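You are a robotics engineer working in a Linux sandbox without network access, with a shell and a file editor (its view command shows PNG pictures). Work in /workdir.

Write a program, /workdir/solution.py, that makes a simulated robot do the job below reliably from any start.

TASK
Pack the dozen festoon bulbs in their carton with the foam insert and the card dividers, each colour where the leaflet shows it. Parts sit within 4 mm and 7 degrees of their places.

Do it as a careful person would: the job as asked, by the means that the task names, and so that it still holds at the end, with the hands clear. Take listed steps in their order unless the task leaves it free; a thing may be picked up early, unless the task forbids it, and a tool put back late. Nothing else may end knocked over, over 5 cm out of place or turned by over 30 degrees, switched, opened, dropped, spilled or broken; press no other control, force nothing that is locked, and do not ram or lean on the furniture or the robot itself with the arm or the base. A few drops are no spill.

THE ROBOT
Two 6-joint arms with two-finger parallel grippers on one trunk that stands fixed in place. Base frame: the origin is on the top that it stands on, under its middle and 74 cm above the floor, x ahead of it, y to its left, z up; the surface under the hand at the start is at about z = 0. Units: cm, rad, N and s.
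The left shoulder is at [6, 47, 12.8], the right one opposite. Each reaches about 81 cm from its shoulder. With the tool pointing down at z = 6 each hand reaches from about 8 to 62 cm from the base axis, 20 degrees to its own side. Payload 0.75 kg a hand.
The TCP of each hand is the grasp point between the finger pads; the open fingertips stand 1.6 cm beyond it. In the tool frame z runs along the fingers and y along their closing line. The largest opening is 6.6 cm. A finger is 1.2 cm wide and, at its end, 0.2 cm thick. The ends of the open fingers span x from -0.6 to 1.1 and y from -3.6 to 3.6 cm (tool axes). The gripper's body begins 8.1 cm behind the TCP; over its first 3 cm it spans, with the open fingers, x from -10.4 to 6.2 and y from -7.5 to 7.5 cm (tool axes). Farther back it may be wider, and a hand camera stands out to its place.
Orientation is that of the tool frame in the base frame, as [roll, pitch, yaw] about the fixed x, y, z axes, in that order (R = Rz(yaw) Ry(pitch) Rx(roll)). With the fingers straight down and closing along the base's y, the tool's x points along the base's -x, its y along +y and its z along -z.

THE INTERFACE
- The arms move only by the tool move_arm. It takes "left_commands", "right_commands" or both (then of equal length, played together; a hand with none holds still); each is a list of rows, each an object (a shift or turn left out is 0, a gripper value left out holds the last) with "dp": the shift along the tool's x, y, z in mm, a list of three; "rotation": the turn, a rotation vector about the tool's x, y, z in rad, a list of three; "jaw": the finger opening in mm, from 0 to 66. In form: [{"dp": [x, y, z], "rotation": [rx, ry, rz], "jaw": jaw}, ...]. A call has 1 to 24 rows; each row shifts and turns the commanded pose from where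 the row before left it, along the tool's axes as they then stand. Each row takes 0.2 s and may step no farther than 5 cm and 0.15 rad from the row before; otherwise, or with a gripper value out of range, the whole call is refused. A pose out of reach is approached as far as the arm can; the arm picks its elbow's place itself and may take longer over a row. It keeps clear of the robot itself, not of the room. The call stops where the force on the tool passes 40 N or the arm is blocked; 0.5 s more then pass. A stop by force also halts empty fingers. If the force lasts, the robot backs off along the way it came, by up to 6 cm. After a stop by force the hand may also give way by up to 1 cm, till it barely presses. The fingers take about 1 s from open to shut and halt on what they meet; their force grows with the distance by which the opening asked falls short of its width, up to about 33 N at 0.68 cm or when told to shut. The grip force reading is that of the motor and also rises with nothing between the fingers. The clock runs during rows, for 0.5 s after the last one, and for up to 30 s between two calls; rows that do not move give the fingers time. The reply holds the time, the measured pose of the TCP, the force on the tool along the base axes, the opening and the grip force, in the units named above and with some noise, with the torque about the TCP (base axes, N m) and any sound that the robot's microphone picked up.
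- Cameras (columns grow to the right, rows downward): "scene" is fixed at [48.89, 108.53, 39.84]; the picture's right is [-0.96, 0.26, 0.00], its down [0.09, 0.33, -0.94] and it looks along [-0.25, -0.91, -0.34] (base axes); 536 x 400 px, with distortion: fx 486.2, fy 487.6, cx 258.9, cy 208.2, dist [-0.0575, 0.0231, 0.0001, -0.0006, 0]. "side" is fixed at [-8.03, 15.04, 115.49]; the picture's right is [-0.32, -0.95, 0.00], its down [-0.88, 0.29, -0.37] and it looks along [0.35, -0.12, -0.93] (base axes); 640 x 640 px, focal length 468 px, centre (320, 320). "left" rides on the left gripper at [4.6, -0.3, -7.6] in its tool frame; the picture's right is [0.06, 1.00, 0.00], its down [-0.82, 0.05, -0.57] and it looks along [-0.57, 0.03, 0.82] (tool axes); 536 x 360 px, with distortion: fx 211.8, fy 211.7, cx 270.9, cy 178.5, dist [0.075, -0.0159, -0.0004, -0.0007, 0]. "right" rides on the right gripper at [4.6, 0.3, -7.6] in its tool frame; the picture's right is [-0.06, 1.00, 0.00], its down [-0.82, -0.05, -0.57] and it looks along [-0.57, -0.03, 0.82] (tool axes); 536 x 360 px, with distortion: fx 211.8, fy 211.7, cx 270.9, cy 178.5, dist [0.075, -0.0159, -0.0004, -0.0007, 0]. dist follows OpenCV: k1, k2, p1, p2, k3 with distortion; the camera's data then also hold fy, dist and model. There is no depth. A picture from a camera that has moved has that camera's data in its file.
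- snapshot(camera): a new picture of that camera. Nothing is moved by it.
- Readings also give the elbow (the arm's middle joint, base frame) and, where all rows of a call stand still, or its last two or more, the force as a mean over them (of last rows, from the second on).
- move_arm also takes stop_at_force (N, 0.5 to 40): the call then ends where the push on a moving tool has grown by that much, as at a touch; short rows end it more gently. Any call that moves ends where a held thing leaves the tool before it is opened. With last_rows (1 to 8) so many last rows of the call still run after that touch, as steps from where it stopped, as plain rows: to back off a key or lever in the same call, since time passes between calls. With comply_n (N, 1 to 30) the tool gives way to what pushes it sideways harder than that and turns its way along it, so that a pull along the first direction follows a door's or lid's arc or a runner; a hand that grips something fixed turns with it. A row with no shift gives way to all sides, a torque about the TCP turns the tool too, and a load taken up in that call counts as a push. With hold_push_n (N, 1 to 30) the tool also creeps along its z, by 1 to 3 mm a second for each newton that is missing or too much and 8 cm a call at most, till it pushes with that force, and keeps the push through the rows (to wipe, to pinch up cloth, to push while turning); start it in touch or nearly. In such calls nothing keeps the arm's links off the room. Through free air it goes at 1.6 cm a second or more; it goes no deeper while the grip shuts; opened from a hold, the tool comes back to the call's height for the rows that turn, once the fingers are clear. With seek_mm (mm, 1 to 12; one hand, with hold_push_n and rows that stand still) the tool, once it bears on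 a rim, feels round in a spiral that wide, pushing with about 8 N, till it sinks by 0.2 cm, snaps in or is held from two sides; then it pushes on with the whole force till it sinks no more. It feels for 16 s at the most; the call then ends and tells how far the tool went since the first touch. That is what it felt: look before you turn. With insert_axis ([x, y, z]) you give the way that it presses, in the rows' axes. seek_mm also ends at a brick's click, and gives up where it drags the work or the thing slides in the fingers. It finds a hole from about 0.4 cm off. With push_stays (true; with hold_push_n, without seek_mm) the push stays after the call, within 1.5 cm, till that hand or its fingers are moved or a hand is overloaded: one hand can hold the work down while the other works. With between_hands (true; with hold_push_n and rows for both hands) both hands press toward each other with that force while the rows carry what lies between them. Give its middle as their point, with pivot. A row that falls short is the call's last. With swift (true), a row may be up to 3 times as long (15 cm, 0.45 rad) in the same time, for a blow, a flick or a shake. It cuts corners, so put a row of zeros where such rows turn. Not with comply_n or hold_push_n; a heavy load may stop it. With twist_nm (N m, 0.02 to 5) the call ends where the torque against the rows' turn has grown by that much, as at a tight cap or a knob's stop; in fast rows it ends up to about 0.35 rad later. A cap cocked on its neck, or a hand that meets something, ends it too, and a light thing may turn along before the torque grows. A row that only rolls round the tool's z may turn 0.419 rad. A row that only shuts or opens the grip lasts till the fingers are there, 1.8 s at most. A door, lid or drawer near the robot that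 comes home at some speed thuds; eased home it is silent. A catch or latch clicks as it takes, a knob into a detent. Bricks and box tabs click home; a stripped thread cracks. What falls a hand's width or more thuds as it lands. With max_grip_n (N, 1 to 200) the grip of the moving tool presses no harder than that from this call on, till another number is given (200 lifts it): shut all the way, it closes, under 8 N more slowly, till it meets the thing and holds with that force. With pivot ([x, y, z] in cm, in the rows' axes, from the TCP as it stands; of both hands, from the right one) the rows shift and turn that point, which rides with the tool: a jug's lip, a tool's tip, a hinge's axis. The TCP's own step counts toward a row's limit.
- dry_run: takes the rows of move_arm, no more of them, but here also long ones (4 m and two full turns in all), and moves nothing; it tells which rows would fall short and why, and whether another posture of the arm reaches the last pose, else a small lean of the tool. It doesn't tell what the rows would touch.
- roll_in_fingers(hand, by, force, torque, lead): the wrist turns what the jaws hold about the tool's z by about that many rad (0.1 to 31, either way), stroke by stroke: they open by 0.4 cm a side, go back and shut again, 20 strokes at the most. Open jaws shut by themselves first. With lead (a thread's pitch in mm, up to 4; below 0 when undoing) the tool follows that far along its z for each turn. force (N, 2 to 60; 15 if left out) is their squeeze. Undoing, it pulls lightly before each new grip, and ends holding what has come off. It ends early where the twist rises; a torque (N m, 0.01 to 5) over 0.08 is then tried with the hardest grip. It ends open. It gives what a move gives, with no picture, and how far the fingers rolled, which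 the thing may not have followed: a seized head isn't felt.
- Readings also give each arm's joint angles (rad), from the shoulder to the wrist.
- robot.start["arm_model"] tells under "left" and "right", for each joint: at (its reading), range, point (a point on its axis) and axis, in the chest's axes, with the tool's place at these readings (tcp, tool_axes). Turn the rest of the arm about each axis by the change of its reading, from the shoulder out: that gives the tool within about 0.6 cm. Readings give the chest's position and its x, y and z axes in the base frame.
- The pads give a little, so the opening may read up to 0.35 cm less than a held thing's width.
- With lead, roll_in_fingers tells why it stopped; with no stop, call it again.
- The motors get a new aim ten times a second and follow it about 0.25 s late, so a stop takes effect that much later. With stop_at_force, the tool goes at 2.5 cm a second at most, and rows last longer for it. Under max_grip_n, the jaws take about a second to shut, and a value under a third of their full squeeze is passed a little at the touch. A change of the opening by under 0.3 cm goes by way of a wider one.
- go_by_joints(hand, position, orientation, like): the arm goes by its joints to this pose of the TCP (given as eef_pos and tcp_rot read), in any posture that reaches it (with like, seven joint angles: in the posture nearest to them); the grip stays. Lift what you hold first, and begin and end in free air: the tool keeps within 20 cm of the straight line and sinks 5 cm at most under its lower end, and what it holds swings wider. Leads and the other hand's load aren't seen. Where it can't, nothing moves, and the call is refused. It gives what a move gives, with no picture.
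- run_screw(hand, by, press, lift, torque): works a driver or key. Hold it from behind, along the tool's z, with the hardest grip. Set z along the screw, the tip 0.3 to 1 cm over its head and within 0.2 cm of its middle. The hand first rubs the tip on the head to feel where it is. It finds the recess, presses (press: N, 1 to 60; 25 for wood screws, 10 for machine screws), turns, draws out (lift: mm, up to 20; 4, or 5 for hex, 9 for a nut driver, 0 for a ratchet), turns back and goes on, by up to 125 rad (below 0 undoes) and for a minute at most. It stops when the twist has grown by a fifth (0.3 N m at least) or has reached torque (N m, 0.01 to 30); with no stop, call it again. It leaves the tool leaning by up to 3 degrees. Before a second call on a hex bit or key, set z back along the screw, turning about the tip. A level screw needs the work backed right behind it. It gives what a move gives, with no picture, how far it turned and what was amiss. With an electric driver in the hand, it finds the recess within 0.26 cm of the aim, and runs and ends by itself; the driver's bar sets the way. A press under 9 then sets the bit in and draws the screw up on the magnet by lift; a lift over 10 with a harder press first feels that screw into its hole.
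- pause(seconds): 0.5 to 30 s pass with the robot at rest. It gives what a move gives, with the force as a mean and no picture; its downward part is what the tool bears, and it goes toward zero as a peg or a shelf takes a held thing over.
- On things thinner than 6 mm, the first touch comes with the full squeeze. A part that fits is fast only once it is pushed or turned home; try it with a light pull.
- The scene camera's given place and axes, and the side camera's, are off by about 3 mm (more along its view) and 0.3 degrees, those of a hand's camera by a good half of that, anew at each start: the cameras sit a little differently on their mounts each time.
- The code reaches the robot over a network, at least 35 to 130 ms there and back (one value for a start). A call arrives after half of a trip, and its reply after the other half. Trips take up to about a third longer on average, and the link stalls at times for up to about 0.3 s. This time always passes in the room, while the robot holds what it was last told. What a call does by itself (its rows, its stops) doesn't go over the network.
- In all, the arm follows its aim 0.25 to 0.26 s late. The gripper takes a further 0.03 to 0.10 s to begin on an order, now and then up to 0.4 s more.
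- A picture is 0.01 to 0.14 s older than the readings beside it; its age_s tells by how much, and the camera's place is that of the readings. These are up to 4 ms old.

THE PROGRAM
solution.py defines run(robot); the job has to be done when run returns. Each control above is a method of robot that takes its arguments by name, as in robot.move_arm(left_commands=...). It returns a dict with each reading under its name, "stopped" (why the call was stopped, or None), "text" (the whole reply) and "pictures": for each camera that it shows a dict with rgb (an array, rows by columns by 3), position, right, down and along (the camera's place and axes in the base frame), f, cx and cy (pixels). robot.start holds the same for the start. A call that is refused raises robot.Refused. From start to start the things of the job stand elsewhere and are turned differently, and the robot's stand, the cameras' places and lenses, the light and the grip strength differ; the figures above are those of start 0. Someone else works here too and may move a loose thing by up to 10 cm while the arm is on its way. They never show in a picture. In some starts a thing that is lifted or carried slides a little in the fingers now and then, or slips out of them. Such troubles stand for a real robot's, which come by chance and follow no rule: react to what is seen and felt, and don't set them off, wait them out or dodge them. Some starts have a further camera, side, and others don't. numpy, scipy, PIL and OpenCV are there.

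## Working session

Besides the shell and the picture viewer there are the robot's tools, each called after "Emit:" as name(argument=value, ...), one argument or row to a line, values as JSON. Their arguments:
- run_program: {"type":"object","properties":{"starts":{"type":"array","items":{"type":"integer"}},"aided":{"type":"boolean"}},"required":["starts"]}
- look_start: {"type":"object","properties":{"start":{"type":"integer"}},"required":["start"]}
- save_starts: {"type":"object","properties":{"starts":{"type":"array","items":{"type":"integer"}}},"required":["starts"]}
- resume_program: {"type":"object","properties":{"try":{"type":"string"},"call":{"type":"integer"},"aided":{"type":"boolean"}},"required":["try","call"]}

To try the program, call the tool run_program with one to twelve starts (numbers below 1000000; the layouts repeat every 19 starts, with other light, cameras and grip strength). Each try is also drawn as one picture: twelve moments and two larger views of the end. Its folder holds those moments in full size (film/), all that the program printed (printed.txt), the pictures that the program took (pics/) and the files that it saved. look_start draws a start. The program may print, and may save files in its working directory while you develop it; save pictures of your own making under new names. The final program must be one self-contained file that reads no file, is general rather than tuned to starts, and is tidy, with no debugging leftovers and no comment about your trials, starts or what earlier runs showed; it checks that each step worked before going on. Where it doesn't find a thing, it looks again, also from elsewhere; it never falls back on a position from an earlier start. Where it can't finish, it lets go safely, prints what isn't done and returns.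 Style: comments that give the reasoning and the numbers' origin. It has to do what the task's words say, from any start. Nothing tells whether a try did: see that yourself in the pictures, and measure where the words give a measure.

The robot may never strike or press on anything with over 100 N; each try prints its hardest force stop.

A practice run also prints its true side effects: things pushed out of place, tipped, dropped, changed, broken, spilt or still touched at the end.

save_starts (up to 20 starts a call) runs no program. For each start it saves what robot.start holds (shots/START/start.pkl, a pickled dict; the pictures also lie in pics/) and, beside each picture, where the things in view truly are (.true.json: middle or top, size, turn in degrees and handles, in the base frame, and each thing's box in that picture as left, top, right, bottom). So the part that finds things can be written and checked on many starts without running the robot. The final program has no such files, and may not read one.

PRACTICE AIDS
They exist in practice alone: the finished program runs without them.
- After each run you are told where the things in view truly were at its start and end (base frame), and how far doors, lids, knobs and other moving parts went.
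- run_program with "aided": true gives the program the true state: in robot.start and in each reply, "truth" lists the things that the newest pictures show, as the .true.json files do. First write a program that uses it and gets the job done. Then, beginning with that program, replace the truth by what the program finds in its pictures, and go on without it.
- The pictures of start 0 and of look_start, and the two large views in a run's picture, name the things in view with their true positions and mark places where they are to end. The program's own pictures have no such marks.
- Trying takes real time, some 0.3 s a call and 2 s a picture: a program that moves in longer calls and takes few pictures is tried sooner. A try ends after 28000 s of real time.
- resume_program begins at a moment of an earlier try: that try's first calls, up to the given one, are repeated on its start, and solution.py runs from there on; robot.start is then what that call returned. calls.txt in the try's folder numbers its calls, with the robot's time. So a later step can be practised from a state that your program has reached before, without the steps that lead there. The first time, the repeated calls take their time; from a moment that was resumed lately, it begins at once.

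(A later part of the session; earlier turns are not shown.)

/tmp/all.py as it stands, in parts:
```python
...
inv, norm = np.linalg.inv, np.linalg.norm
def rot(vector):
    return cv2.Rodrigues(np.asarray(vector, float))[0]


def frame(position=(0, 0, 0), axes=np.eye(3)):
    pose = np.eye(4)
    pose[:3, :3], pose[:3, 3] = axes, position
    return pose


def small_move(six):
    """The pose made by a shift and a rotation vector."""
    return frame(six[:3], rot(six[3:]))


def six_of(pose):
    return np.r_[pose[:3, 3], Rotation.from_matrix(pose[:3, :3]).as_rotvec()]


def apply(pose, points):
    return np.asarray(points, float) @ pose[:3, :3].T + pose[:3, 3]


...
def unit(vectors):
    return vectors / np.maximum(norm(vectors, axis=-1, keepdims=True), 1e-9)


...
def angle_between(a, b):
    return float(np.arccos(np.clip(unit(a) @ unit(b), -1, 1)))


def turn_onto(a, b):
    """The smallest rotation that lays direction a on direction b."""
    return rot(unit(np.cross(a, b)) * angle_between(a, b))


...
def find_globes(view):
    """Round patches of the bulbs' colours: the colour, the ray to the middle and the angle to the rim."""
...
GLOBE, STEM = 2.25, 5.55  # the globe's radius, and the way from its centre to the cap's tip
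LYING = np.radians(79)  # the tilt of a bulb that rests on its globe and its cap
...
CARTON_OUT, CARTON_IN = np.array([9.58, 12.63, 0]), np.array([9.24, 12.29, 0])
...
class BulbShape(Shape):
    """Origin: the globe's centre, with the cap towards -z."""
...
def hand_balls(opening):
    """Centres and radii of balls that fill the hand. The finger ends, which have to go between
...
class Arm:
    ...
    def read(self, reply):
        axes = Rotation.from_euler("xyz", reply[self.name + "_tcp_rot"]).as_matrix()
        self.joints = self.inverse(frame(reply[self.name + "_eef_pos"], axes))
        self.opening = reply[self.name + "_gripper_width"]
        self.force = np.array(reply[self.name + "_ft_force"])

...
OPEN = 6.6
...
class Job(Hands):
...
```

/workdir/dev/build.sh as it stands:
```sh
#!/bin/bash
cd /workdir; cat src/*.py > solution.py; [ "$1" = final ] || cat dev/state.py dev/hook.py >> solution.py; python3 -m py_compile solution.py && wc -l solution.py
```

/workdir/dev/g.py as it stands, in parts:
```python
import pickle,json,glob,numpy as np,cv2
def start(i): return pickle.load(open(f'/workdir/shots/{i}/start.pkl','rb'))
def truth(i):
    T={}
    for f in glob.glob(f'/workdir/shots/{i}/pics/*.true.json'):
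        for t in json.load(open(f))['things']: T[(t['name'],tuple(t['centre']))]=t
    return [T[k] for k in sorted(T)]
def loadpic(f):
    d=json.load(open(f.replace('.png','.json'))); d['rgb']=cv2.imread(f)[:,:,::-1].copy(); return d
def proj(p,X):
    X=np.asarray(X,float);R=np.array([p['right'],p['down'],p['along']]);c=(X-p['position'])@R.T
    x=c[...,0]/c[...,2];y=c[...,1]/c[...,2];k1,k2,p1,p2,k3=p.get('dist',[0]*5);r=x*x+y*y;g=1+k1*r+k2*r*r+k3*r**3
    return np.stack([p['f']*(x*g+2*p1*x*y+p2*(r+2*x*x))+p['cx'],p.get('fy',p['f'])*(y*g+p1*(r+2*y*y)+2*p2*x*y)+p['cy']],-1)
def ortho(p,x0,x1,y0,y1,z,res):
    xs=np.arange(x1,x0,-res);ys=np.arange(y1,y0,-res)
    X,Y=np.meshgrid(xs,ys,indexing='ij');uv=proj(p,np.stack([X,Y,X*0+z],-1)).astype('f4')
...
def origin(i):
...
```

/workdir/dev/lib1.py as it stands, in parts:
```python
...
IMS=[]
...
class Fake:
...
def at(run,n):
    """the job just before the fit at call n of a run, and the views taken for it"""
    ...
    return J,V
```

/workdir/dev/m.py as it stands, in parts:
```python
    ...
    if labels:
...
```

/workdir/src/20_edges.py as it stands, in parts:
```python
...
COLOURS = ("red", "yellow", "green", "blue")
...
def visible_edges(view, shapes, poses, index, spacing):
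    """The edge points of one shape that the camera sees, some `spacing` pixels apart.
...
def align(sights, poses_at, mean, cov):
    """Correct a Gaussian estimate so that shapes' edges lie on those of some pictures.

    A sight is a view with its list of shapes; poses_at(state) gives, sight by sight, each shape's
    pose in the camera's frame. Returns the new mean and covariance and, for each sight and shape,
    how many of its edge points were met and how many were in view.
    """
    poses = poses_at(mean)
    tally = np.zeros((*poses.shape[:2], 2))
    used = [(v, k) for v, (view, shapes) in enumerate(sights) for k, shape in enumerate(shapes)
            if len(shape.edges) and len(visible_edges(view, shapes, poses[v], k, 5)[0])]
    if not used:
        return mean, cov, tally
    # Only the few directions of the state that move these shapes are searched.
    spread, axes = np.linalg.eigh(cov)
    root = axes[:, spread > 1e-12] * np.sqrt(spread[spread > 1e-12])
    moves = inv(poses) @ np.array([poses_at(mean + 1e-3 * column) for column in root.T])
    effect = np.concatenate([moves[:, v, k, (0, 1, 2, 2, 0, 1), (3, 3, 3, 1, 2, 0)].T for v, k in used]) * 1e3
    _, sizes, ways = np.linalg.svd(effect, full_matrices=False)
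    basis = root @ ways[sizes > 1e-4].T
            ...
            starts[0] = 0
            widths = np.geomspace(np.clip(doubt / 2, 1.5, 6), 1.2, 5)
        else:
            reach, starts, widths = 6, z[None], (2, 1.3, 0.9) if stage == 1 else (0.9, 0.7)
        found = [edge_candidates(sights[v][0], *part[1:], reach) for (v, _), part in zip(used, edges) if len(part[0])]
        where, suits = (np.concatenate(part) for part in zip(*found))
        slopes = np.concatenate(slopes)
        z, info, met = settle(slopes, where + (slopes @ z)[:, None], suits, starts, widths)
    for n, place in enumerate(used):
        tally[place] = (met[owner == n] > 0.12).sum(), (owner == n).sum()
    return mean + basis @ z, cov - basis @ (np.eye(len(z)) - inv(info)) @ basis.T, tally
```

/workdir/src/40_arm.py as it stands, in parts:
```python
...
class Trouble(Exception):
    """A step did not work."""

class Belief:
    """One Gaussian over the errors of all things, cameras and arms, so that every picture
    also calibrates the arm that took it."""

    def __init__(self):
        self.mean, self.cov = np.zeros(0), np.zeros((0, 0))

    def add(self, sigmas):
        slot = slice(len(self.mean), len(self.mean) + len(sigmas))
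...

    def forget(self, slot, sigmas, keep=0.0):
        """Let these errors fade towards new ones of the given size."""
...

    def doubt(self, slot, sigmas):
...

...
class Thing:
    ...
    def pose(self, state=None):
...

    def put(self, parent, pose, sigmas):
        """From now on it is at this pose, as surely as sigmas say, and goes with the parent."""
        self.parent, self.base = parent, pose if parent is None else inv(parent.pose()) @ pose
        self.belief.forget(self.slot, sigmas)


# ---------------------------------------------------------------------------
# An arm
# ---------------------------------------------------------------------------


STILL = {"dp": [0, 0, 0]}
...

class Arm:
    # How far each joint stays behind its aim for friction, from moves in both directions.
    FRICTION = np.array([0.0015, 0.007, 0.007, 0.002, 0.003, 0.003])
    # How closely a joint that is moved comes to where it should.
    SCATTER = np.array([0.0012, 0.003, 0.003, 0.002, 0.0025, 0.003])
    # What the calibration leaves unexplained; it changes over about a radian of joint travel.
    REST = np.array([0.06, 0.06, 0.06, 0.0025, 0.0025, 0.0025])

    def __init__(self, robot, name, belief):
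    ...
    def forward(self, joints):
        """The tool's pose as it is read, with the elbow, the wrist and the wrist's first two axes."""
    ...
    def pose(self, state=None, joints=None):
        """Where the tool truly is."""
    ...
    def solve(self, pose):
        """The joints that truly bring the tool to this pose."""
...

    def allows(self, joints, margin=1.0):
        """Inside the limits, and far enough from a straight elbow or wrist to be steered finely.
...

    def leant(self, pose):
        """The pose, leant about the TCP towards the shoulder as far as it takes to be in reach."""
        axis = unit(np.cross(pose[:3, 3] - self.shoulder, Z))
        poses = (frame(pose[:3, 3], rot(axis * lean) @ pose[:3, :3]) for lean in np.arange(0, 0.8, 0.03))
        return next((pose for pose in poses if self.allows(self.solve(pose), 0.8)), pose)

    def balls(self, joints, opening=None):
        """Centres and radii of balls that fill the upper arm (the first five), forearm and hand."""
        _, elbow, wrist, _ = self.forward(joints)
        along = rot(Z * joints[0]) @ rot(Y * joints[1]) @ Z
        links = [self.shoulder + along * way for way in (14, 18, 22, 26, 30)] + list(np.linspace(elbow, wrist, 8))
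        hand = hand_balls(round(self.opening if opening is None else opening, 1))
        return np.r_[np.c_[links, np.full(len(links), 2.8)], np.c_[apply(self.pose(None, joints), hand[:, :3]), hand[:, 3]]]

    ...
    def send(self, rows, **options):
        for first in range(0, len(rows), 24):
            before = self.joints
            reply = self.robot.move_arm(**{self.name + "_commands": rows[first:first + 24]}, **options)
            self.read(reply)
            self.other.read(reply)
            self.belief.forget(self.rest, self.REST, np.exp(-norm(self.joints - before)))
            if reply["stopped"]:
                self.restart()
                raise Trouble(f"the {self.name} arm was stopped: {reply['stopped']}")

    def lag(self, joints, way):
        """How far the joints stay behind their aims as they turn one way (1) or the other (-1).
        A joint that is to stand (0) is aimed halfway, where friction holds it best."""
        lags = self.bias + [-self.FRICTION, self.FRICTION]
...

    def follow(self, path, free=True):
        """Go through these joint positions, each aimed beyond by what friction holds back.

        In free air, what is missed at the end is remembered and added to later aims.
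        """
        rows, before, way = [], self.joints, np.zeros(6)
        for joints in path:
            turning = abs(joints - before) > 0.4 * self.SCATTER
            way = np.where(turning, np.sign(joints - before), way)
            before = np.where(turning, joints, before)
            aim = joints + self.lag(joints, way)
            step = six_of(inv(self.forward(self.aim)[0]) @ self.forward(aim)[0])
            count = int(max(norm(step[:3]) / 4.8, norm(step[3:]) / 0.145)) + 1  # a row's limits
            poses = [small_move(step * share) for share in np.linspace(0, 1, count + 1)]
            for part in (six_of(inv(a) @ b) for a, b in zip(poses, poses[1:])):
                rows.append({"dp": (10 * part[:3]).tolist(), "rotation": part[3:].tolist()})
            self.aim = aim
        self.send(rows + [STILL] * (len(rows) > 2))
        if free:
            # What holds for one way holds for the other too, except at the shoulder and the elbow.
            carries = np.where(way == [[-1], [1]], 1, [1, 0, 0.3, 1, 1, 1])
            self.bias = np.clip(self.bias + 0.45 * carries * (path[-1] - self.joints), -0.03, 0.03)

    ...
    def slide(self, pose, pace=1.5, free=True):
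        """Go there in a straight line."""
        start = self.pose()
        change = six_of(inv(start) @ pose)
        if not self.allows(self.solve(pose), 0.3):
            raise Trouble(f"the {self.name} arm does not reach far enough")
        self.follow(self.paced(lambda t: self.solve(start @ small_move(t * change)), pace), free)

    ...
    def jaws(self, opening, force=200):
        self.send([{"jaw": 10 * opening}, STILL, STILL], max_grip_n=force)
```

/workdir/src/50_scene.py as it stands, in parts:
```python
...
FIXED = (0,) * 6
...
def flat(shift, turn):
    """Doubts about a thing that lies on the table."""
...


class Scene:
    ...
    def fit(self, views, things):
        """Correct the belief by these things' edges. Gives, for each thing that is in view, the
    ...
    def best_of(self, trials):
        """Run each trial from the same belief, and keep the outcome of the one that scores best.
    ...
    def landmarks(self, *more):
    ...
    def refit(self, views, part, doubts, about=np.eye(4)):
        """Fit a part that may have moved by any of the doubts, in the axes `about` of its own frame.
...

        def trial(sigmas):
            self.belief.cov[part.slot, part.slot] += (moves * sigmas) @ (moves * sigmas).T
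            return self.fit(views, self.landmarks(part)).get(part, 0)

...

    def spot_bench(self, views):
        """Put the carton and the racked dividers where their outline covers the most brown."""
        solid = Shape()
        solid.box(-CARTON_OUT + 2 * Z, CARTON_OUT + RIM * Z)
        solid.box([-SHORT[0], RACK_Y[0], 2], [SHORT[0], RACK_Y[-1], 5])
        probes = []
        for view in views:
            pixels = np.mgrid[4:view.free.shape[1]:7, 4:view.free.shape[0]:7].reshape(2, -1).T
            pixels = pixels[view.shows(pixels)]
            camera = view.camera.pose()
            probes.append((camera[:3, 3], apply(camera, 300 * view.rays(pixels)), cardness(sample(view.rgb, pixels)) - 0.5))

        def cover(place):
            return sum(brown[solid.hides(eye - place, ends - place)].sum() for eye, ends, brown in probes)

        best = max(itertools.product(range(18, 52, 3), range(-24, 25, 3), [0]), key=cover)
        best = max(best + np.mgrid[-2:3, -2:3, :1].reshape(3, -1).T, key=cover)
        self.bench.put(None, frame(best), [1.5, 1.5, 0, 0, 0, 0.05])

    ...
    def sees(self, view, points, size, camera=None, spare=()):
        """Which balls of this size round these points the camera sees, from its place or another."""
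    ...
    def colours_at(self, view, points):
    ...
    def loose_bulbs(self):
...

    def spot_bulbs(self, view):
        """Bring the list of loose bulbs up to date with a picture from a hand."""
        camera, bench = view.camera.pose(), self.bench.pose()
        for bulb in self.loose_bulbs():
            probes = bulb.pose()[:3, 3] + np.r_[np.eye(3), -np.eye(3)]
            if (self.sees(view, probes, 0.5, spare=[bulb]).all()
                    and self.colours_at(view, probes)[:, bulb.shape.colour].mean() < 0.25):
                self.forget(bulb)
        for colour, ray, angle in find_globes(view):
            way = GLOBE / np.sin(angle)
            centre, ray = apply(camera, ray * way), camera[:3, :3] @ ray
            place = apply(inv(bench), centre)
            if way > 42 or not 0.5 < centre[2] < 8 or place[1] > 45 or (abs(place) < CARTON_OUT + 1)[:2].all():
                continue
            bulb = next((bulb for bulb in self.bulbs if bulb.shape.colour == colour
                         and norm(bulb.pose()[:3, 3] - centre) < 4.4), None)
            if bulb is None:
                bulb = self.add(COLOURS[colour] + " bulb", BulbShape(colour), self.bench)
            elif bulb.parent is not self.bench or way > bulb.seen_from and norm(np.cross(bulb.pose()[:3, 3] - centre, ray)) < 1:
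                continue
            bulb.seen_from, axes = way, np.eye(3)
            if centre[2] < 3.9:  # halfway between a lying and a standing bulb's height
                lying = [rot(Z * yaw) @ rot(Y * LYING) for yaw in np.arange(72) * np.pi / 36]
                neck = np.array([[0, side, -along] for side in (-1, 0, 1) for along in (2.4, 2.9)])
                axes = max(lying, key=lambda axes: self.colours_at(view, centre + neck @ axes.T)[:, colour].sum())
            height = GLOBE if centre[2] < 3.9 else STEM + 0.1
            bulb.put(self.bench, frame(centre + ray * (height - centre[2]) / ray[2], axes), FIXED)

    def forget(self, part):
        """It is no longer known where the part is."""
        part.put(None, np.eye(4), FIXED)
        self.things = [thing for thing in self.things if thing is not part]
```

```bash
cd /workdir; dev/build.sh; cat > /tmp/t.py <<'E'
exec(open('/workdir/dev/lib1.py').read())
np.set_printoptions(precision=2,suppress=True,linewidth=170)
D=pickle.load(open(f'runs/017_start14/dry.pkl','rb'));print(len(D))
J=Job(Fake(0));a=J.right;S=a.shoulder*[1,1,0]
rows=[]
for T,w in D:
    h=hand_balls(0.0);P=apply(T,h[:,:3])-S;r=norm(P[:,:2],axis=1)-h[:,3]
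    d=np.hypot(np.maximum(r-7,0),np.maximum(P[:,2]-9,0));k=d.argmin();u=unit((T[:3,3]-S)*[1,1,0]);M=np.array([u,np.cross(Z,u),Z])
    tip=apply(T,[[-.23,0,1.6],[.76,0,1.6]])-S;tip=tip[norm(tip[:,:2],axis=1).argmin()]
    rows.append((norm(tip[:2]),f"w{w} tip r{norm(tip[:2]):.2f} z{tip[2]:.1f} az{np.degrees(np.arctan2(tip[1],tip[0])):.0f} z{M@T[:3,2]} y{M@T[:3,1]}"))
for r,s in sorted(rows)[:75:2]: print(s)
E
OMP_NUM_THREADS=1 python3 /tmp/t.py
```

```text
1774 solution.py
204
w6.59 tip r6.47 z11.4 az-15 z[-0.46  0.15 -0.88] y[ 0.53  0.84 -0.13]
w4.29 tip r6.91 z11.0 az65 z[ 0.03  0.   -1.  ] y[-0.45  0.89 -0.01]
w5.5 tip r7.29 z14.9 az93 z[ 0.1  -0.43 -0.9 ] y[0.99 0.17 0.03]
w5.5 tip r7.59 z15.2 az72 z[ 0.12 -0.37 -0.92] y[-0.95  0.24 -0.22]
w4.29 tip r7.70 z11.8 az62 z[-0.45  0.64 -0.62] y[0.81 0.58 0.01]
w4.29 tip r7.85 z11.4 az83 z[-0.29  0.44 -0.85] y[ 0.95  0.27 -0.18]
w4.29 tip r8.39 z11.0 az40 z[ 0.19  0.04 -0.98] y[-0.98  0.09 -0.19]
w5.5 tip r8.65 z11.4 az3 z[-0.21  0.44 -0.87] y[0.79 0.6  0.11]
w4.29 tip r9.04 z11.2 az100 z[ 0.12 -0.31 -0.94] y[-0.9   0.38 -0.24]
w6.59 tip r9.10 z10.9 az-23 z[ 0.01 -0.23 -0.97] y[-0.89 -0.45  0.1 ]
w4.29 tip r9.31 z14.9 az71 z[ 0.36 -0.32 -0.88] y[-0.87 -0.45 -0.19]
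w5.5 tip r9.84 z10.9 az78 z[ 0.02 -0.52 -0.85] y[ 1.   -0.01  0.03]
w5.5 tip r10.09 z14.9 az97 z[ 0.46  0.24 -0.85] y[ 0.36 -0.93 -0.07]
w6.59 tip r10.11 z11.0 az-29 z[ 0.25  0.03 -0.97] y[-0.97 -0.02 -0.25]
w4.29 tip r10.22 z10.9 az66 z[ 0.23 -0.29 -0.93] y[-0.97 -0.13 -0.2 ]
w5.5 tip r10.44 z5.5 az83 z[-0.6   0.17 -0.78] y[0.19 0.98 0.06]
w6.59 tip r10.69 z5.0 az31 z[-0.13 -0.07 -0.99] y[-0.01  1.   -0.07]
w4.29 tip r10.75 z5.7 az59 z[-0.7  -0.3  -0.65] y[-0.37  0.93 -0.02]
w4.29 tip r10.78 z5.6 az10 z[-0.74  0.01 -0.67] y[ 0.13  0.98 -0.13]
w4.29 tip r10.84 z5.8 az0 z[-0.84  0.   -0.54] y[0. 1. 0.]
w6.59 tip r10.84 z5.8 az0 z[-0.84  0.   -0.54] y[0. 1. 0.]
w4.29 tip r10.92 z5.4 az0 z[-0.56  0.   -0.83] y[0. 1. 0.]
w6.59 tip r10.92 z5.4 az0 z[-0.56  0.   -0.83] y[0. 1. 0.]
w6.59 tip r10.94 z5.6 az0 z[-0.72  0.   -0.7 ] y[0. 1. 0.]
w5.5 tip r10.95 z5.8 az52 z[-0.84  0.   -0.54] y[0. 1. 0.]
w6.59 tip r10.95 z5.1 az0 z[-0.2   0.   -0.98] y[0. 1. 0.]
w6.59 tip r10.98 z5.4 az52 z[-0.56 -0.   -0.83] y[-0.  1.  0.]
w6.59 tip r11.00 z5.2 az52 z[-0.39 -0.   -0.92] y[-0.  1.  0.]
w6.59 tip r11.00 z5.2 az0 z[-0.39  0.   -0.92] y[0. 1. 0.]
w5.5 tip r11.00 z5.1 az52 z[-0.2  -0.   -0.98] y[-0.  1.  0.]
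w5.5 tip r11.05 z6.0 az52 z[-0.93  0.   -0.36] y[-0.  1.  0.]
w4.29 tip r11.08 z5.4 az52 z[-0.56  0.   -0.83] y[0. 1. 0.]
w4.29 tip r11.10 z6.0 az52 z[-0.93  0.   -0.36] y[0. 1. 0.]
w4.29 tip r11.18 z8.0 az10 z[-0.02  0.15 -0.99] y[-0.07  0.99  0.15]
w4.29 tip r11.21 z5.6 az52 z[-0.72  0.   -0.7 ] y[0. 1. 0.]
w4.29 tip r11.21 z10.9 az107 z[ 0.33 -0.   -0.95] y[-0.44 -0.89 -0.15]
w5.5 tip r11.38 z14.9 az78 z[ 0.45 -0.43 -0.78] y[-0.79 -0.6  -0.12]
w6.59 tip r11.42 z2.2 az-4 z[-0.68 -0.37 -0.63] y[-0.42  0.9  -0.08]
```

```bash
cd /workdir; cat > /tmp/t.py <<'E'
exec(open('/workdir/dev/lib1.py').read())
np.set_printoptions(precision=2,suppress=True,linewidth=170)
D=pickle.load(open(f'runs/017_start14/dry.pkl','rb'));print(len(D))
J=Job(Fake(0));a=J.right;S=a.shoulder*[1,1,0]
rows=[]
for T,w in D:
    p=T[:3,3]-S;u=unit(p*[1,1,0]);M=np.array([u,np.cross(Z,u),Z])
    if not 5<p[2]<8: continue
    o=[]
    for ww in (0.,round(w,1),6.6):
        h=hand_balls(ww);P=apply(T,h[:,:3])-S;r=norm(P[:,:2],axis=1)
        d=np.hypot(np.maximum(r-7,0),np.maximum(P[:,2]-9,0))-h[:,3];o.append(d.min())
    rows.append((norm(p[:2]),f"w{w} r{norm(p[:2]):.2f} az{np.degrees(np.arctan2(p[1],p[0])):.0f} z{M@T[:3,2]} y{M@T[:3,1]} {np.array(o)}"))
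for r,s in sorted(rows)[:100]:
    if 'y[0. 1. 0.]' not in s and 'y[-0.  1.  0.]' not in s and r<15: print(s)
E
OMP_NUM_THREADS=1 python3 /tmp/t.py
```

```text
204
w5.5 r11.61 az5 z[-0.39  0.09 -0.92] y[ 0.  -1.  -0.1] [3.78 4.1  4.24]
w6.59 r11.65 az31 z[-0.13 -0.07 -0.99] y[-0.01  1.   -0.07] [2.38 3.24 3.24]
w6.59 r11.67 az87 z[-0.38  0.3  -0.88] y[0.23 0.95 0.23] [3.13 2.94 2.94]
w6.59 r11.72 az114 z[-0.16 -0.21 -0.97] y[ 0.07  0.97 -0.22] [2.46 3.16 3.16]
w5.5 r11.98 az81 z[-0.6   0.17 -0.78] y[0.19 0.98 0.06] [3.39 3.17 3.21]
w4.29 r12.31 az62 z[-0.7  -0.3  -0.65] y[-0.37  0.93 -0.02] [3.66 2.96 2.77]
w5.5 r12.32 az63 z[-0.2   0.04 -0.98] y[ 0.5  -0.86 -0.14] [3.2  2.47 2.41]
w4.29 r12.39 az97 z[-0.46  0.02 -0.89] y[ 0.36  0.91 -0.17] [3.95 3.33 3.16]
w6.59 r12.45 az106 z[-0.58 -0.28 -0.77] y[ 0.17 -0.96  0.22] [4.31 4.12 4.12]
w4.29 r12.46 az9 z[-0.74  0.01 -0.67] y[ 0.13  0.98 -0.13] [3.74 3.67 3.79]
w6.59 r12.55 az72 z[-0.03 -0.17 -0.98] y[ 0.25  0.95 -0.17] [2.48 2.52 2.52]
w5.5 r12.69 az95 z[ 0.17 -0.13 -0.98] y[-0.02  0.99 -0.13] [2.08 2.76 2.97]
w4.29 r13.42 az-7 z[ 0.12 -0.18 -0.98] y[ 0.18  0.97 -0.16] [2.75 2.77 2.94]
w5.5 r13.49 az-9 z[ 0.33 -0.09 -0.94] y[-0.17  0.97 -0.15] [2.05 2.27 2.39]
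w4.29 r13.55 az101 z[-0.43  0.51 -0.75] y[-0.84 -0.53  0.12] [5.44 3.81 2.88]
w6.59 r13.61 az76 z[-0.37 -0.15 -0.92] y[ 0.71 -0.68 -0.18] [5.11 3.47 3.47]
w5.5 r13.78 az11 z[ 0.21 -0.01 -0.98] y[-0.26  0.96 -0.07] [2.64 2.44 2.49]
w4.29 r13.83 az48 z[-0.49 -0.48 -0.73] y[-0.65  0.75 -0.06] [5.5  4.08 3.42]
w5.5 r13.92 az-0 z[-0.35 -0.28 -0.9 ] y[ 0.76 -0.65 -0.09] [5.31 3.71 3.44]
w6.59 r13.97 az19 z[-0.33  0.06 -0.94] y[ 0.56 -0.79 -0.25] [5.31 4.17 4.17]
w5.5 r14.18 az-4 z[ 0.24 -0.14 -0.96] y[-0.32  0.92 -0.21] [2.89 2.54 2.56]
w5.5 r14.25 az-9 z[-0.57  0.35 -0.74] y[-0.68 -0.71  0.19] [6.09 4.3  3.98]
w6.59 r14.29 az113 z[-0.63 -0.46 -0.62] y[-0.52  0.85 -0.1 ] [5.75 4.2  4.2 ]
w4.29 r14.36 az97 z[-0.13  0.31 -0.94] y[-0.83  0.49  0.27] [4.58 2.94 2.23]
w4.29 r14.36 az26 z[-0.13 -0.2  -0.97] y[-0.78 -0.58  0.22] [4.77 3.29 2.65]
w6.59 r14.40 az64 z[-0.22 -0.65 -0.73] y[-0.97  0.25  0.06] [5.2  2.59 2.59]
w4.29 r14.40 az-11 z[-0.13 -0.49 -0.86] y[-0.96 -0.16  0.23] [5.12 3.11 2.1 ]
w4.29 r14.49 az-15 z[-0.1  -0.76 -0.64] y[-0.99  0.04  0.1 ] [4.   3.36 2.34]
w5.5 r14.58 az-12 z[-0.67  0.42 -0.62] y[ 0.63  0.76 -0.16] [6.11 4.41 4.12]
w5.5 r14.60 az70 z[-0.02  0.04 -1.  ] y[-0.99  0.12  0.02] [4.81 2.29 1.8 ]
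w6.59 r14.66 az88 z[-0.31 -0.47 -0.83] y[ 0.95 -0.24 -0.22] [6.21 3.51 3.51]
w6.59 r14.70 az69 z[-0.06 -0.31 -0.95] y[ 0.9  -0.42  0.08] [4.92 2.18 2.18]
w4.29 r14.80 az87 z[ 0.17  0.37 -0.92] y[ 0.68 -0.71 -0.16] [3.54 2.55 1.91]
w6.59 r14.83 az94 z[ 0.21  0.04 -0.98] y[ 0.37 -0.93  0.04] [3.85 3.39 3.39]
w6.59 r14.84 az64 z[ 0.04 -0.35 -0.93] y[-0.66  0.69 -0.29] [4.17 2.41 2.41]
w6.59 r14.88 az-10 z[-0.33 -0.52 -0.79] y[-0.9   0.43  0.09] [6.13 3.59 3.59]
w6.59 r14.89 az104 z[-0.25  0.6  -0.75] y[-0.9  -0.43 -0.04] [5.99 3.41 3.41]
w4.29 r14.96 az14 z[ 0.06 -0.26 -0.96] y[ 0.63 -0.74  0.24] [4.59 3.46 2.98]
w5.5 r14.96 az-32 z[-0.52 -0.56 -0.64] y[ 0.81 -0.57 -0.16] [6.92 4.69 4.27]
w5.5 r14.96 az-8 z[-0.07 -0.13 -0.99] y[ 0.99  0.14 -0.09] [5.39 2.86 2.37]
w5.5 r14.96 az63 z[ 0.16  0.11 -0.98] y[-0.38 -0.91 -0.16] [4.34 3.75 3.7 ]
w6.59 r14.97 az-10 z[-0.38  0.4  -0.83] y[-0.78 -0.63  0.05] [6.51 4.5  4.5 ]
```

```bash
cd /workdir; cat > /tmp/t.py <<'E'
exec(open('/workdir/dev/lib1.py').read())
from scipy.optimize import least_squares
np.set_printoptions(precision=2,suppress=True,linewidth=170)
D=pickle.load(open(f'runs/017_start14/dry.pkl','rb'))
J=Job(Fake(0));a=J.right;S=a.shoulder*[1,1,0]
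T=np.array([frame(-S)@t for t,w in D])
ys=np.linspace(-1,1,9)
def pts(p):
    # sections: (x,z,halfwidth)
    sec=[(-.23,1.6,p[0]),(.76,1.6,p[0]),(p[1],-3.6,p[3]),(p[2],-3.6,p[3]),(-2.7,-8.1,7.5),(2.7,-8.1,7.5),(-11,-9.7,2.2),(6.2,-7.6,1)]
    return np.array([[x,y*h,z] for x,z,h in sec for y in ys])
def dist(p):
    P=pts(p)@T[:,:3,:3].transpose(0,2,1)+T[:,None,:3,3];r=norm(P[...,:2],axis=2)
    cyl=lambda R,H,m:np.hypot(np.maximum(r-R,0),np.maximum(P[...,2]-H,0))+np.minimum(np.maximum(r-R,P[...,2]-H),0)-m
    return np.minimum(cyl(*p[4:7]),cyl(p[7],p[8],p[6]))
for p0 in ([3.5,-2.7,3.1,6,7,7,4,3,15],[3.5,-2.7,3.1,6,9,8,2,4,15],[3.5,-1,1,4,10,10,1,5,15],[3.5,-2.7,3.1,6,5,5,6,1,13]):
    s=least_squares(lambda p:dist(p).min(1),p0,loss='cauchy',f_scale=.15);print(s.x,s.cost,np.percentile(s.fun,[0,2,10,25,75,90,98,100]),np.bincount(dist(s.x).argmin(1)//9))
E
OMP_NUM_THREADS=1 python3 /tmp/t.py
```

```text
[ 3.45 -2.24  1.9   4.76  8.87  8.65  2.09  0.7  17.97] 4.0401597124582285 [-2.05 -1.35 -0.99 -0.36  0.21  0.65  1.07  2.36] [33 74 27 34  8 13  8  7]
[ 3.37 -1.35  1.38  5.09 20.69 20.22 -9.72 12.61 28.63] 4.0317628356638915 [-1.94 -1.37 -0.83 -0.34  0.24  0.63  1.05  2.83] [36 71 25 33  7 12 12  8]
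[ 3.37 -2.12  1.71  4.68 14.82 14.14 -3.85  9.86 15.19] 4.239998534258207 [-1.72 -1.36 -0.79 -0.29  0.29  0.81  2.92  3.67] [42 81 26 30  3  9  6  7]
[ 3.58 -2.45  2.33  4.79  8.24  8.03  2.72  2.61 -4.47] 4.548835326498835 [-1.86 -1.41 -0.92 -0.38  0.24  0.79  3.46  4.38] [46 80 25 33  3  7  5  5]
```

```bash
cd /workdir
python3 - <<'E'
import re
def sub(f,a,b,n=1):
    s=open(f).read();assert s.count(a)>=1,(f,a);open(f,'w').write(s.replace(a,b) if n==0 else s.replace(a,b,n))
open('dev/ed.py','w').write('''def sub(f,a,b):
    f='/workdir/'+f;s=open(f).read();assert s.count(a)==1,(f,s.count(a),a);open(f,'w').write(s.replace(a,b))
def between(f,a,b,new):
    f='/workdir/'+f;s=open(f).read();i=s.index(a);j=s.index(b,i) if b else len(s);open(f,'w').write(s[:i]+new+s[j:])
''')
exec(open('dev/ed.py').read())
f='src/20_edges.py'
between(f,"    tally = np.zeros((*poses.shape[:2], 2))","    if not used:",'''    tally = np.array([[[0, len(shape.edges) and len(visible_edges(view, shapes, poses[v], k, 5)[0])]
                       for k, shape in enumerate(shapes)] for v, (view, shapes) in enumerate(sights)])
    used = list(zip(*np.nonzero(tally[..., 1])))
''')
sub(f,'''    for n, place in enumerate(used):
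        tally[place] = (met[owner == n] > 0.12).sum(), (owner == n).sum()''','''    for n, place in enumerate(used):  # a fit gains nothing by turning edges out of view
        tally[place] = (met[owner == n] > 0.12).sum(), max((owner == n).sum(), tally[place][1])''')

f='src/40_arm.py'
sub(f,'''class Belief:''','''class OutOfReach(Trouble):
    """The arm did not go all the way."""


class Belief:''')
sub(f,'''        self.belief.forget(self.slot, sigmas)

''','''        self.belief.forget(self.slot, sigmas)

    def hang_on(self, parent):
        """It stays where it is, but goes with this parent from now on."""
        self.parent, self.base = parent, inv(parent.pose()) @ self.parent.pose() @ self.base

''')
between(f,"    def leant(self, pose):","    def balls(self",'''    def outward(self, point):
        """The way from the shoulder's upright axis to a point."""
        return (point - self.shoulder) * [1, 1, 0]

    def leant(self, pose):
        """The pose, leant about the TCP towards the shoulder as far as it takes to be in reach,
        and moved out of a cone round the arm's own base."""
        out = self.outward(pose[:3, 3])
        place = pose[:3, 3] + unit(out) * max(min(7 + pose[2, 3] / 2, 16) - norm(out), 0)
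        poses = (frame(place, rot(unit(np.cross(out, Z)) * lean) @ pose[:3, :3]) for lean in np.arange(0, 0.8, 0.03))
        return next((pose for pose in poses if self.allows(self.solve(pose), 0.8)), frame(place, pose[:3, :3]))

    def accepts(self, poses):
        """Whether the controller, which keeps the hand up to 4 cm off the robot, lets it go through these poses."""
        first = self.solve(poses[0])
        above = np.r_[first[0], self.home[1:5], first[5]]
        path = [*np.linspace(self.aim, above, 9), *np.linspace(above, first, 9)[1:], *map(self.solve, poses[1:])]
        rows = rows_through([self.forward(joints)[0] for joints in path])
        return "fall short" not in self.robot.dry_run(**{self.name + "_commands": rows})["text"]

''')
sub(f,'''class Arm:''','''def rows_through(poses):
    steps = [six_of(inv(a) @ b) for a, b in zip(poses, poses[1:])]
    return [{"dp": (10 * step[:3]).tolist(), "rotation": step[3:].tolist()} for step in steps]


class Arm:''')
between(f,"            poses = [small_move(step * share) for share","            self.aim = aim",'''            rows += rows_through([small_move(step * share) for share in np.linspace(0, 1, count + 1)])
''')
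sub(f,'''{reply['stopped']}")
''','''{reply['stopped']}")
            if "out of reach" in reply["text"]:  # the rest of the rows is dropped
                self.aim = self.joints + self.lag(self.joints, np.sign(self.joints - before))
                raise OutOfReach(f"the {self.name} arm came too close to the robot")
''')
sub(f,'''raise Trouble(f"the {self.name} arm does not reach far enough")''','''raise OutOfReach(f"the {self.name} arm does not reach far enough")''')
sub(f,'''max_grip_n=force)
''','''max_grip_n=force)
        if opening and abs(self.opening - opening) > 0.1:  # the gripper is sometimes late
            self.send([STILL] * 3)
''')

f='src/50_scene.py'
between(f,"        def trial(sigmas):\n            self.belief.cov[part.slot","    def spot_bench",'''        shares = {}

        def trial(sigmas, of_carton=FIXED, judged=part):
            self.belief.cov[part.slot, part.slot] += (moves * sigmas) @ (moves * sigmas).T
            self.belief.doubt(self.carton.slot, of_carton)
            shares.update({part: 0}, **{})
            shares.update(self.fit(views, self.landmarks(part)))
            return shares.get(judged, 0)

        share = self.best_of(functools.partial(trial, sigmas) for sigmas in doubts)
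        return share

''')
between(f,"        shares = {}\n\n        def trial(sigmas, of","    def spot_bench",'''        shares = []

        def trial(sigmas):
            self.belief.cov[part.slot, part.slot] += (moves * sigmas) @ (moves * sigmas).T
            shares.append(self.fit(views, self.landmarks(part)))
            return shares[-1].get(part, 0)

        before = self.belief.mean.copy(), self.belief.cov.copy()
        share = self.best_of(functools.partial(trial, sigmas) for sigmas in doubts)
        if len(views) > 1 and part is not self.carton and shares[0].get(self.carton, 1) < 0.55:
            # The carton is loose in its nest: a finger can push it, or lift it onto the nest's rim.
            self.belief.mean, self.belief.cov = before
            self.refit(views, self.carton, [FIXED, flat(0.4, 0.02), [0.5, 0.5, 0.6, 0.05, 0.05, 0.03]])
            share = self.best_of(functools.partial(trial, sigmas) for sigmas in doubts)
        return share

''')
sub(f,"/ 1e-4\n\n        shares = []","/ 1e-4\n        shares = []")
between(f,"    def spot_bulbs(self, view):","    def forget(self, part)",'''    def in_carton(self, point):
        return (abs(apply(inv(self.carton.pose()), point)) < CARTON_OUT)[:2].all()

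    def neck_match(self, view, bulb, ups):
        """For each direction of the bulb's axis: the area (cm2) of its glass that would then lie on
        its colour in the picture, less the area that would not."""
        eye, centre = view.camera.pose()[:3, 3], bulb.pose()[:3, 3]
        points = centre + np.mgrid[-4:4.1:0.2, -4:4.1:0.2, :1].reshape(3, -1).T @ turn_onto(Z, centre - eye).T
        points = points[self.sees(view, points, 0, spare=[bulb, self.bench])]
        rays = unit(points - eye)

        def covered(ways, radius):
            balls = centre - eye - np.reshape(ways, (-1, 1, 1)) * ups
            return ((balls * balls).sum(2, keepdims=True) - (balls @ rays.T) ** 2 < radius ** 2).any(0)

        cap_in_front = covered([4.2], 1.3) & (ups @ (centre - eye) > 0)[:, None]
        glass = (covered([0], GLOBE) | covered([1.6, 2.2], 1.42)) & ~cap_in_front
        return 0.2 ** 2 * glass @ (2 * self.colours_at(view, points)[:, bulb.shape.colour] - 1)

    def spot_bulbs(self, view):
        """Bring the list of loose bulbs up to date with a picture from a hand."""
        camera, bench = view.camera.pose(), self.bench.pose()
        for bulb in self.loose_bulbs():
            probes = bulb.pose()[:3, 3] + np.r_[np.eye(3), -np.eye(3)]
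            if (self.sees(view, probes, 0.5, spare=[bulb]).all()
                    and self.colours_at(view, probes)[:, bulb.shape.colour].mean() < 0.25):
                self.forget(bulb)
        for colour, ray, angle in find_globes(view):
            way = GLOBE / np.sin(angle)
            centre, ray = apply(camera, ray * way), camera[:3, :3] @ ray
            if way > 42 or not 0.5 < centre[2] < (11.5 if self.in_carton(centre) else 8) or apply(inv(bench), centre)[1] > 45:
                continue
            # The way to a globe is far less sure than its direction, above all if it is half hidden.
            offs = {bulb: bulb.pose()[:3, 3] - centre for bulb in self.bulbs if bulb.shape.colour == colour}
            near = [bulb for bulb, off in offs.items()
                    if norm(off) < 4.4 or bulb.parent is not self.bench and norm(np.cross(off, ray)) < 2.5]
            bulb = min(near, key=lambda bulb: norm(offs[bulb]), default=None)
            if bulb is None:
                bulb = self.add(COLOURS[colour] + " bulb", BulbShape(colour), self.bench)
            elif bulb.parent is not self.bench or way > bulb.seen_from and norm(np.cross(offs[bulb], ray)) < 1:
                continue
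            lies = centre[2] < 3.9  # halfway between a lying and a standing bulb's height
            height = np.clip(GLOBE if lies else STEM + 0.1, centre[2] - way ** 2 / 800, centre[2] + way ** 2 / 800)
            bulb.seen_from, centre = way, centre + ray * (height - centre[2]) / ray[2]
            bulb.put(self.bench, frame(centre), FIXED)
            if lies:
                axes = np.array([rot(Z * yaw) @ rot(Y * LYING) for yaw in np.arange(120) * np.pi / 60])
                match = cv2.blur(np.tile(self.neck_match(view, bulb, axes[:, :, 2]), 3), (1, 5))[120:240]
                bulb.put(self.bench, frame(centre, axes[match.argmax()]), FIXED)

''')
E
cat > /tmp/t.py <<'E'
exec(open('/workdir/dev/lib1.py').read())
np.set_printoptions(precision=2,suppress=True,linewidth=170)
for n in (623,627,629):
    J,V=at('014_start24',n);J.spot_bulbs(V[0]);b=[b for b in J.loose_bulbs() if b.shape.colour==0][0];print(n,b.pose()[:3,3],b.pose()[:3,2])
    DRAW=2;print(J.refit(V,b,[[.3,.3,.3,.02,.02,.1]],frame(axes=b.pose()[:3,:3].T)),b.pose()[:3,3],b.pose()[:3,2]);DRAW=0
k=np.arange(800);z=1-(k+.5)/400;U=np.c_[np.sqrt(1-z*z)[:,None]*np.c_[np.cos(2.4*k),np.sin(2.4*k)],z]
for run,ns in (('014_start24',(337,340,350,378,412,444,632,641,718)),('014_start27',(391,427,453,482,508,537,603,612,619,648)),('014_start32',(525,581,584,737))):
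  for n in ns:
    J,V=at(run,n);b=J.right.held;u=b.pose()[:3,2];t=time.time();M=np.array([J.neck_match(v,b,np.r_[[u],U]) for v in V]);m=M.sum(0);k=m.argmax()
    print(run[-2:],n,len(V),'gain %.2f'%(m[k]-m[0]),M[:,k]-M[:,0],'turn %.0f'%np.degrees(angle_between(u,np.r_[[u],U][k])),'%.2fs'%(time.time()-t))
cv2.imwrite('/tmp/a.png',np.hstack([i[:500,250:820] for i in IMS[:3]]))
E
OMP_NUM_THREADS=1 python3 /tmp/t.py
```

```text
Traceback (most recent call last):
  File "/tmp/t.py", line 4, in <module>
    J,V=at('014_start24',n);J.spot_bulbs(V[0]);b=[b for b in J.loose_bulbs() if b.shape.colour==0][0];print(n,b.pose()[:3,3],b.pose()[:3,2])
                                         ~^^^
IndexError: list index out of range
```

View /tmp/a.png

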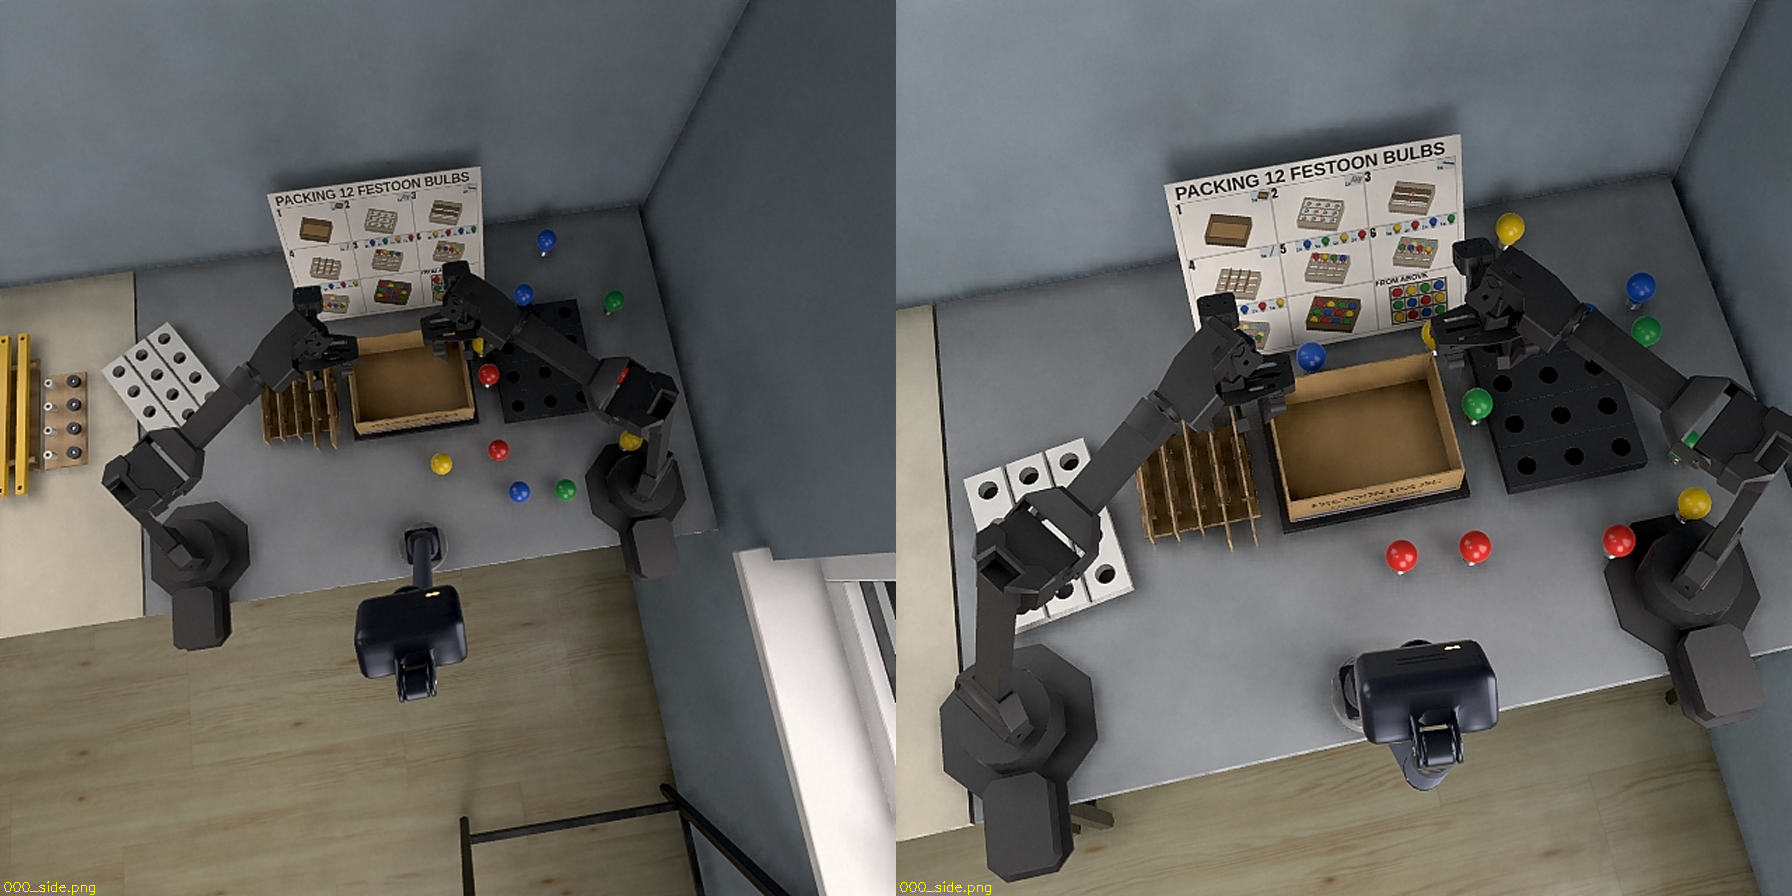

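```bash
cd /workdir && wc -l src/*.py && cat src/00_head.py src/10_geometry.py
```

```text
   13 src/00_head.py
   51 src/10_geometry.py
  294 src/20_edges.py
   36 src/25_globes.py
  199 src/30_parts.py
  319 src/40_arm.py
  268 src/50_scene.py
   67 src/55_ways.py
  162 src/60_hands.py
  333 src/70_job.py
 1742 total
"""Pack twelve festoon bulbs: foam insert, long dividers, short dividers, then the bulbs."""

import contextlib
import functools
import itertools
from collections import Counter

import cv2
import numpy as np
from scipy.sparse.csgraph import dijkstra
from scipy.spatial.distance import cdist
from scipy.spatial.transform import Rotation


# ---------------------------------------------------------------------------
# Geometry. Poses are 4 x 4 matrices; lengths are in cm, angles in rad.
# ---------------------------------------------------------------------------

X, Y, Z = np.eye(3)
inv, norm = np.linalg.inv, np.linalg.norm


def rot(vector):
    return cv2.Rodrigues(np.asarray(vector, float))[0]


def frame(position=(0, 0, 0), axes=np.eye(3)):
    pose = np.eye(4)
    pose[:3, :3], pose[:3, 3] = axes, position
    return pose


def small_move(six):
    """The pose made by a shift and a rotation vector."""
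    return frame(six[:3], rot(six[3:]))


def six_of(pose):
    return np.r_[pose[:3, 3], Rotation.from_matrix(pose[:3, :3]).as_rotvec()]


def apply(pose, points):
    return np.asarray(points, float) @ pose[:3, :3].T + pose[:3, 3]


def raised(pose, height):
    return frame(Z * height) @ pose


def unit(vectors):
    return vectors / np.maximum(norm(vectors, axis=-1, keepdims=True), 1e-9)


def wrap(angle):
    return (angle + np.pi) % (2 * np.pi) - np.pi


def angle_between(a, b):
    return float(np.arccos(np.clip(unit(a) @ unit(b), -1, 1)))


def turn_onto(a, b):
    """The smallest rotation that lays direction a on direction b."""
    return rot(unit(np.cross(a, b)) * angle_between(a, b))
```

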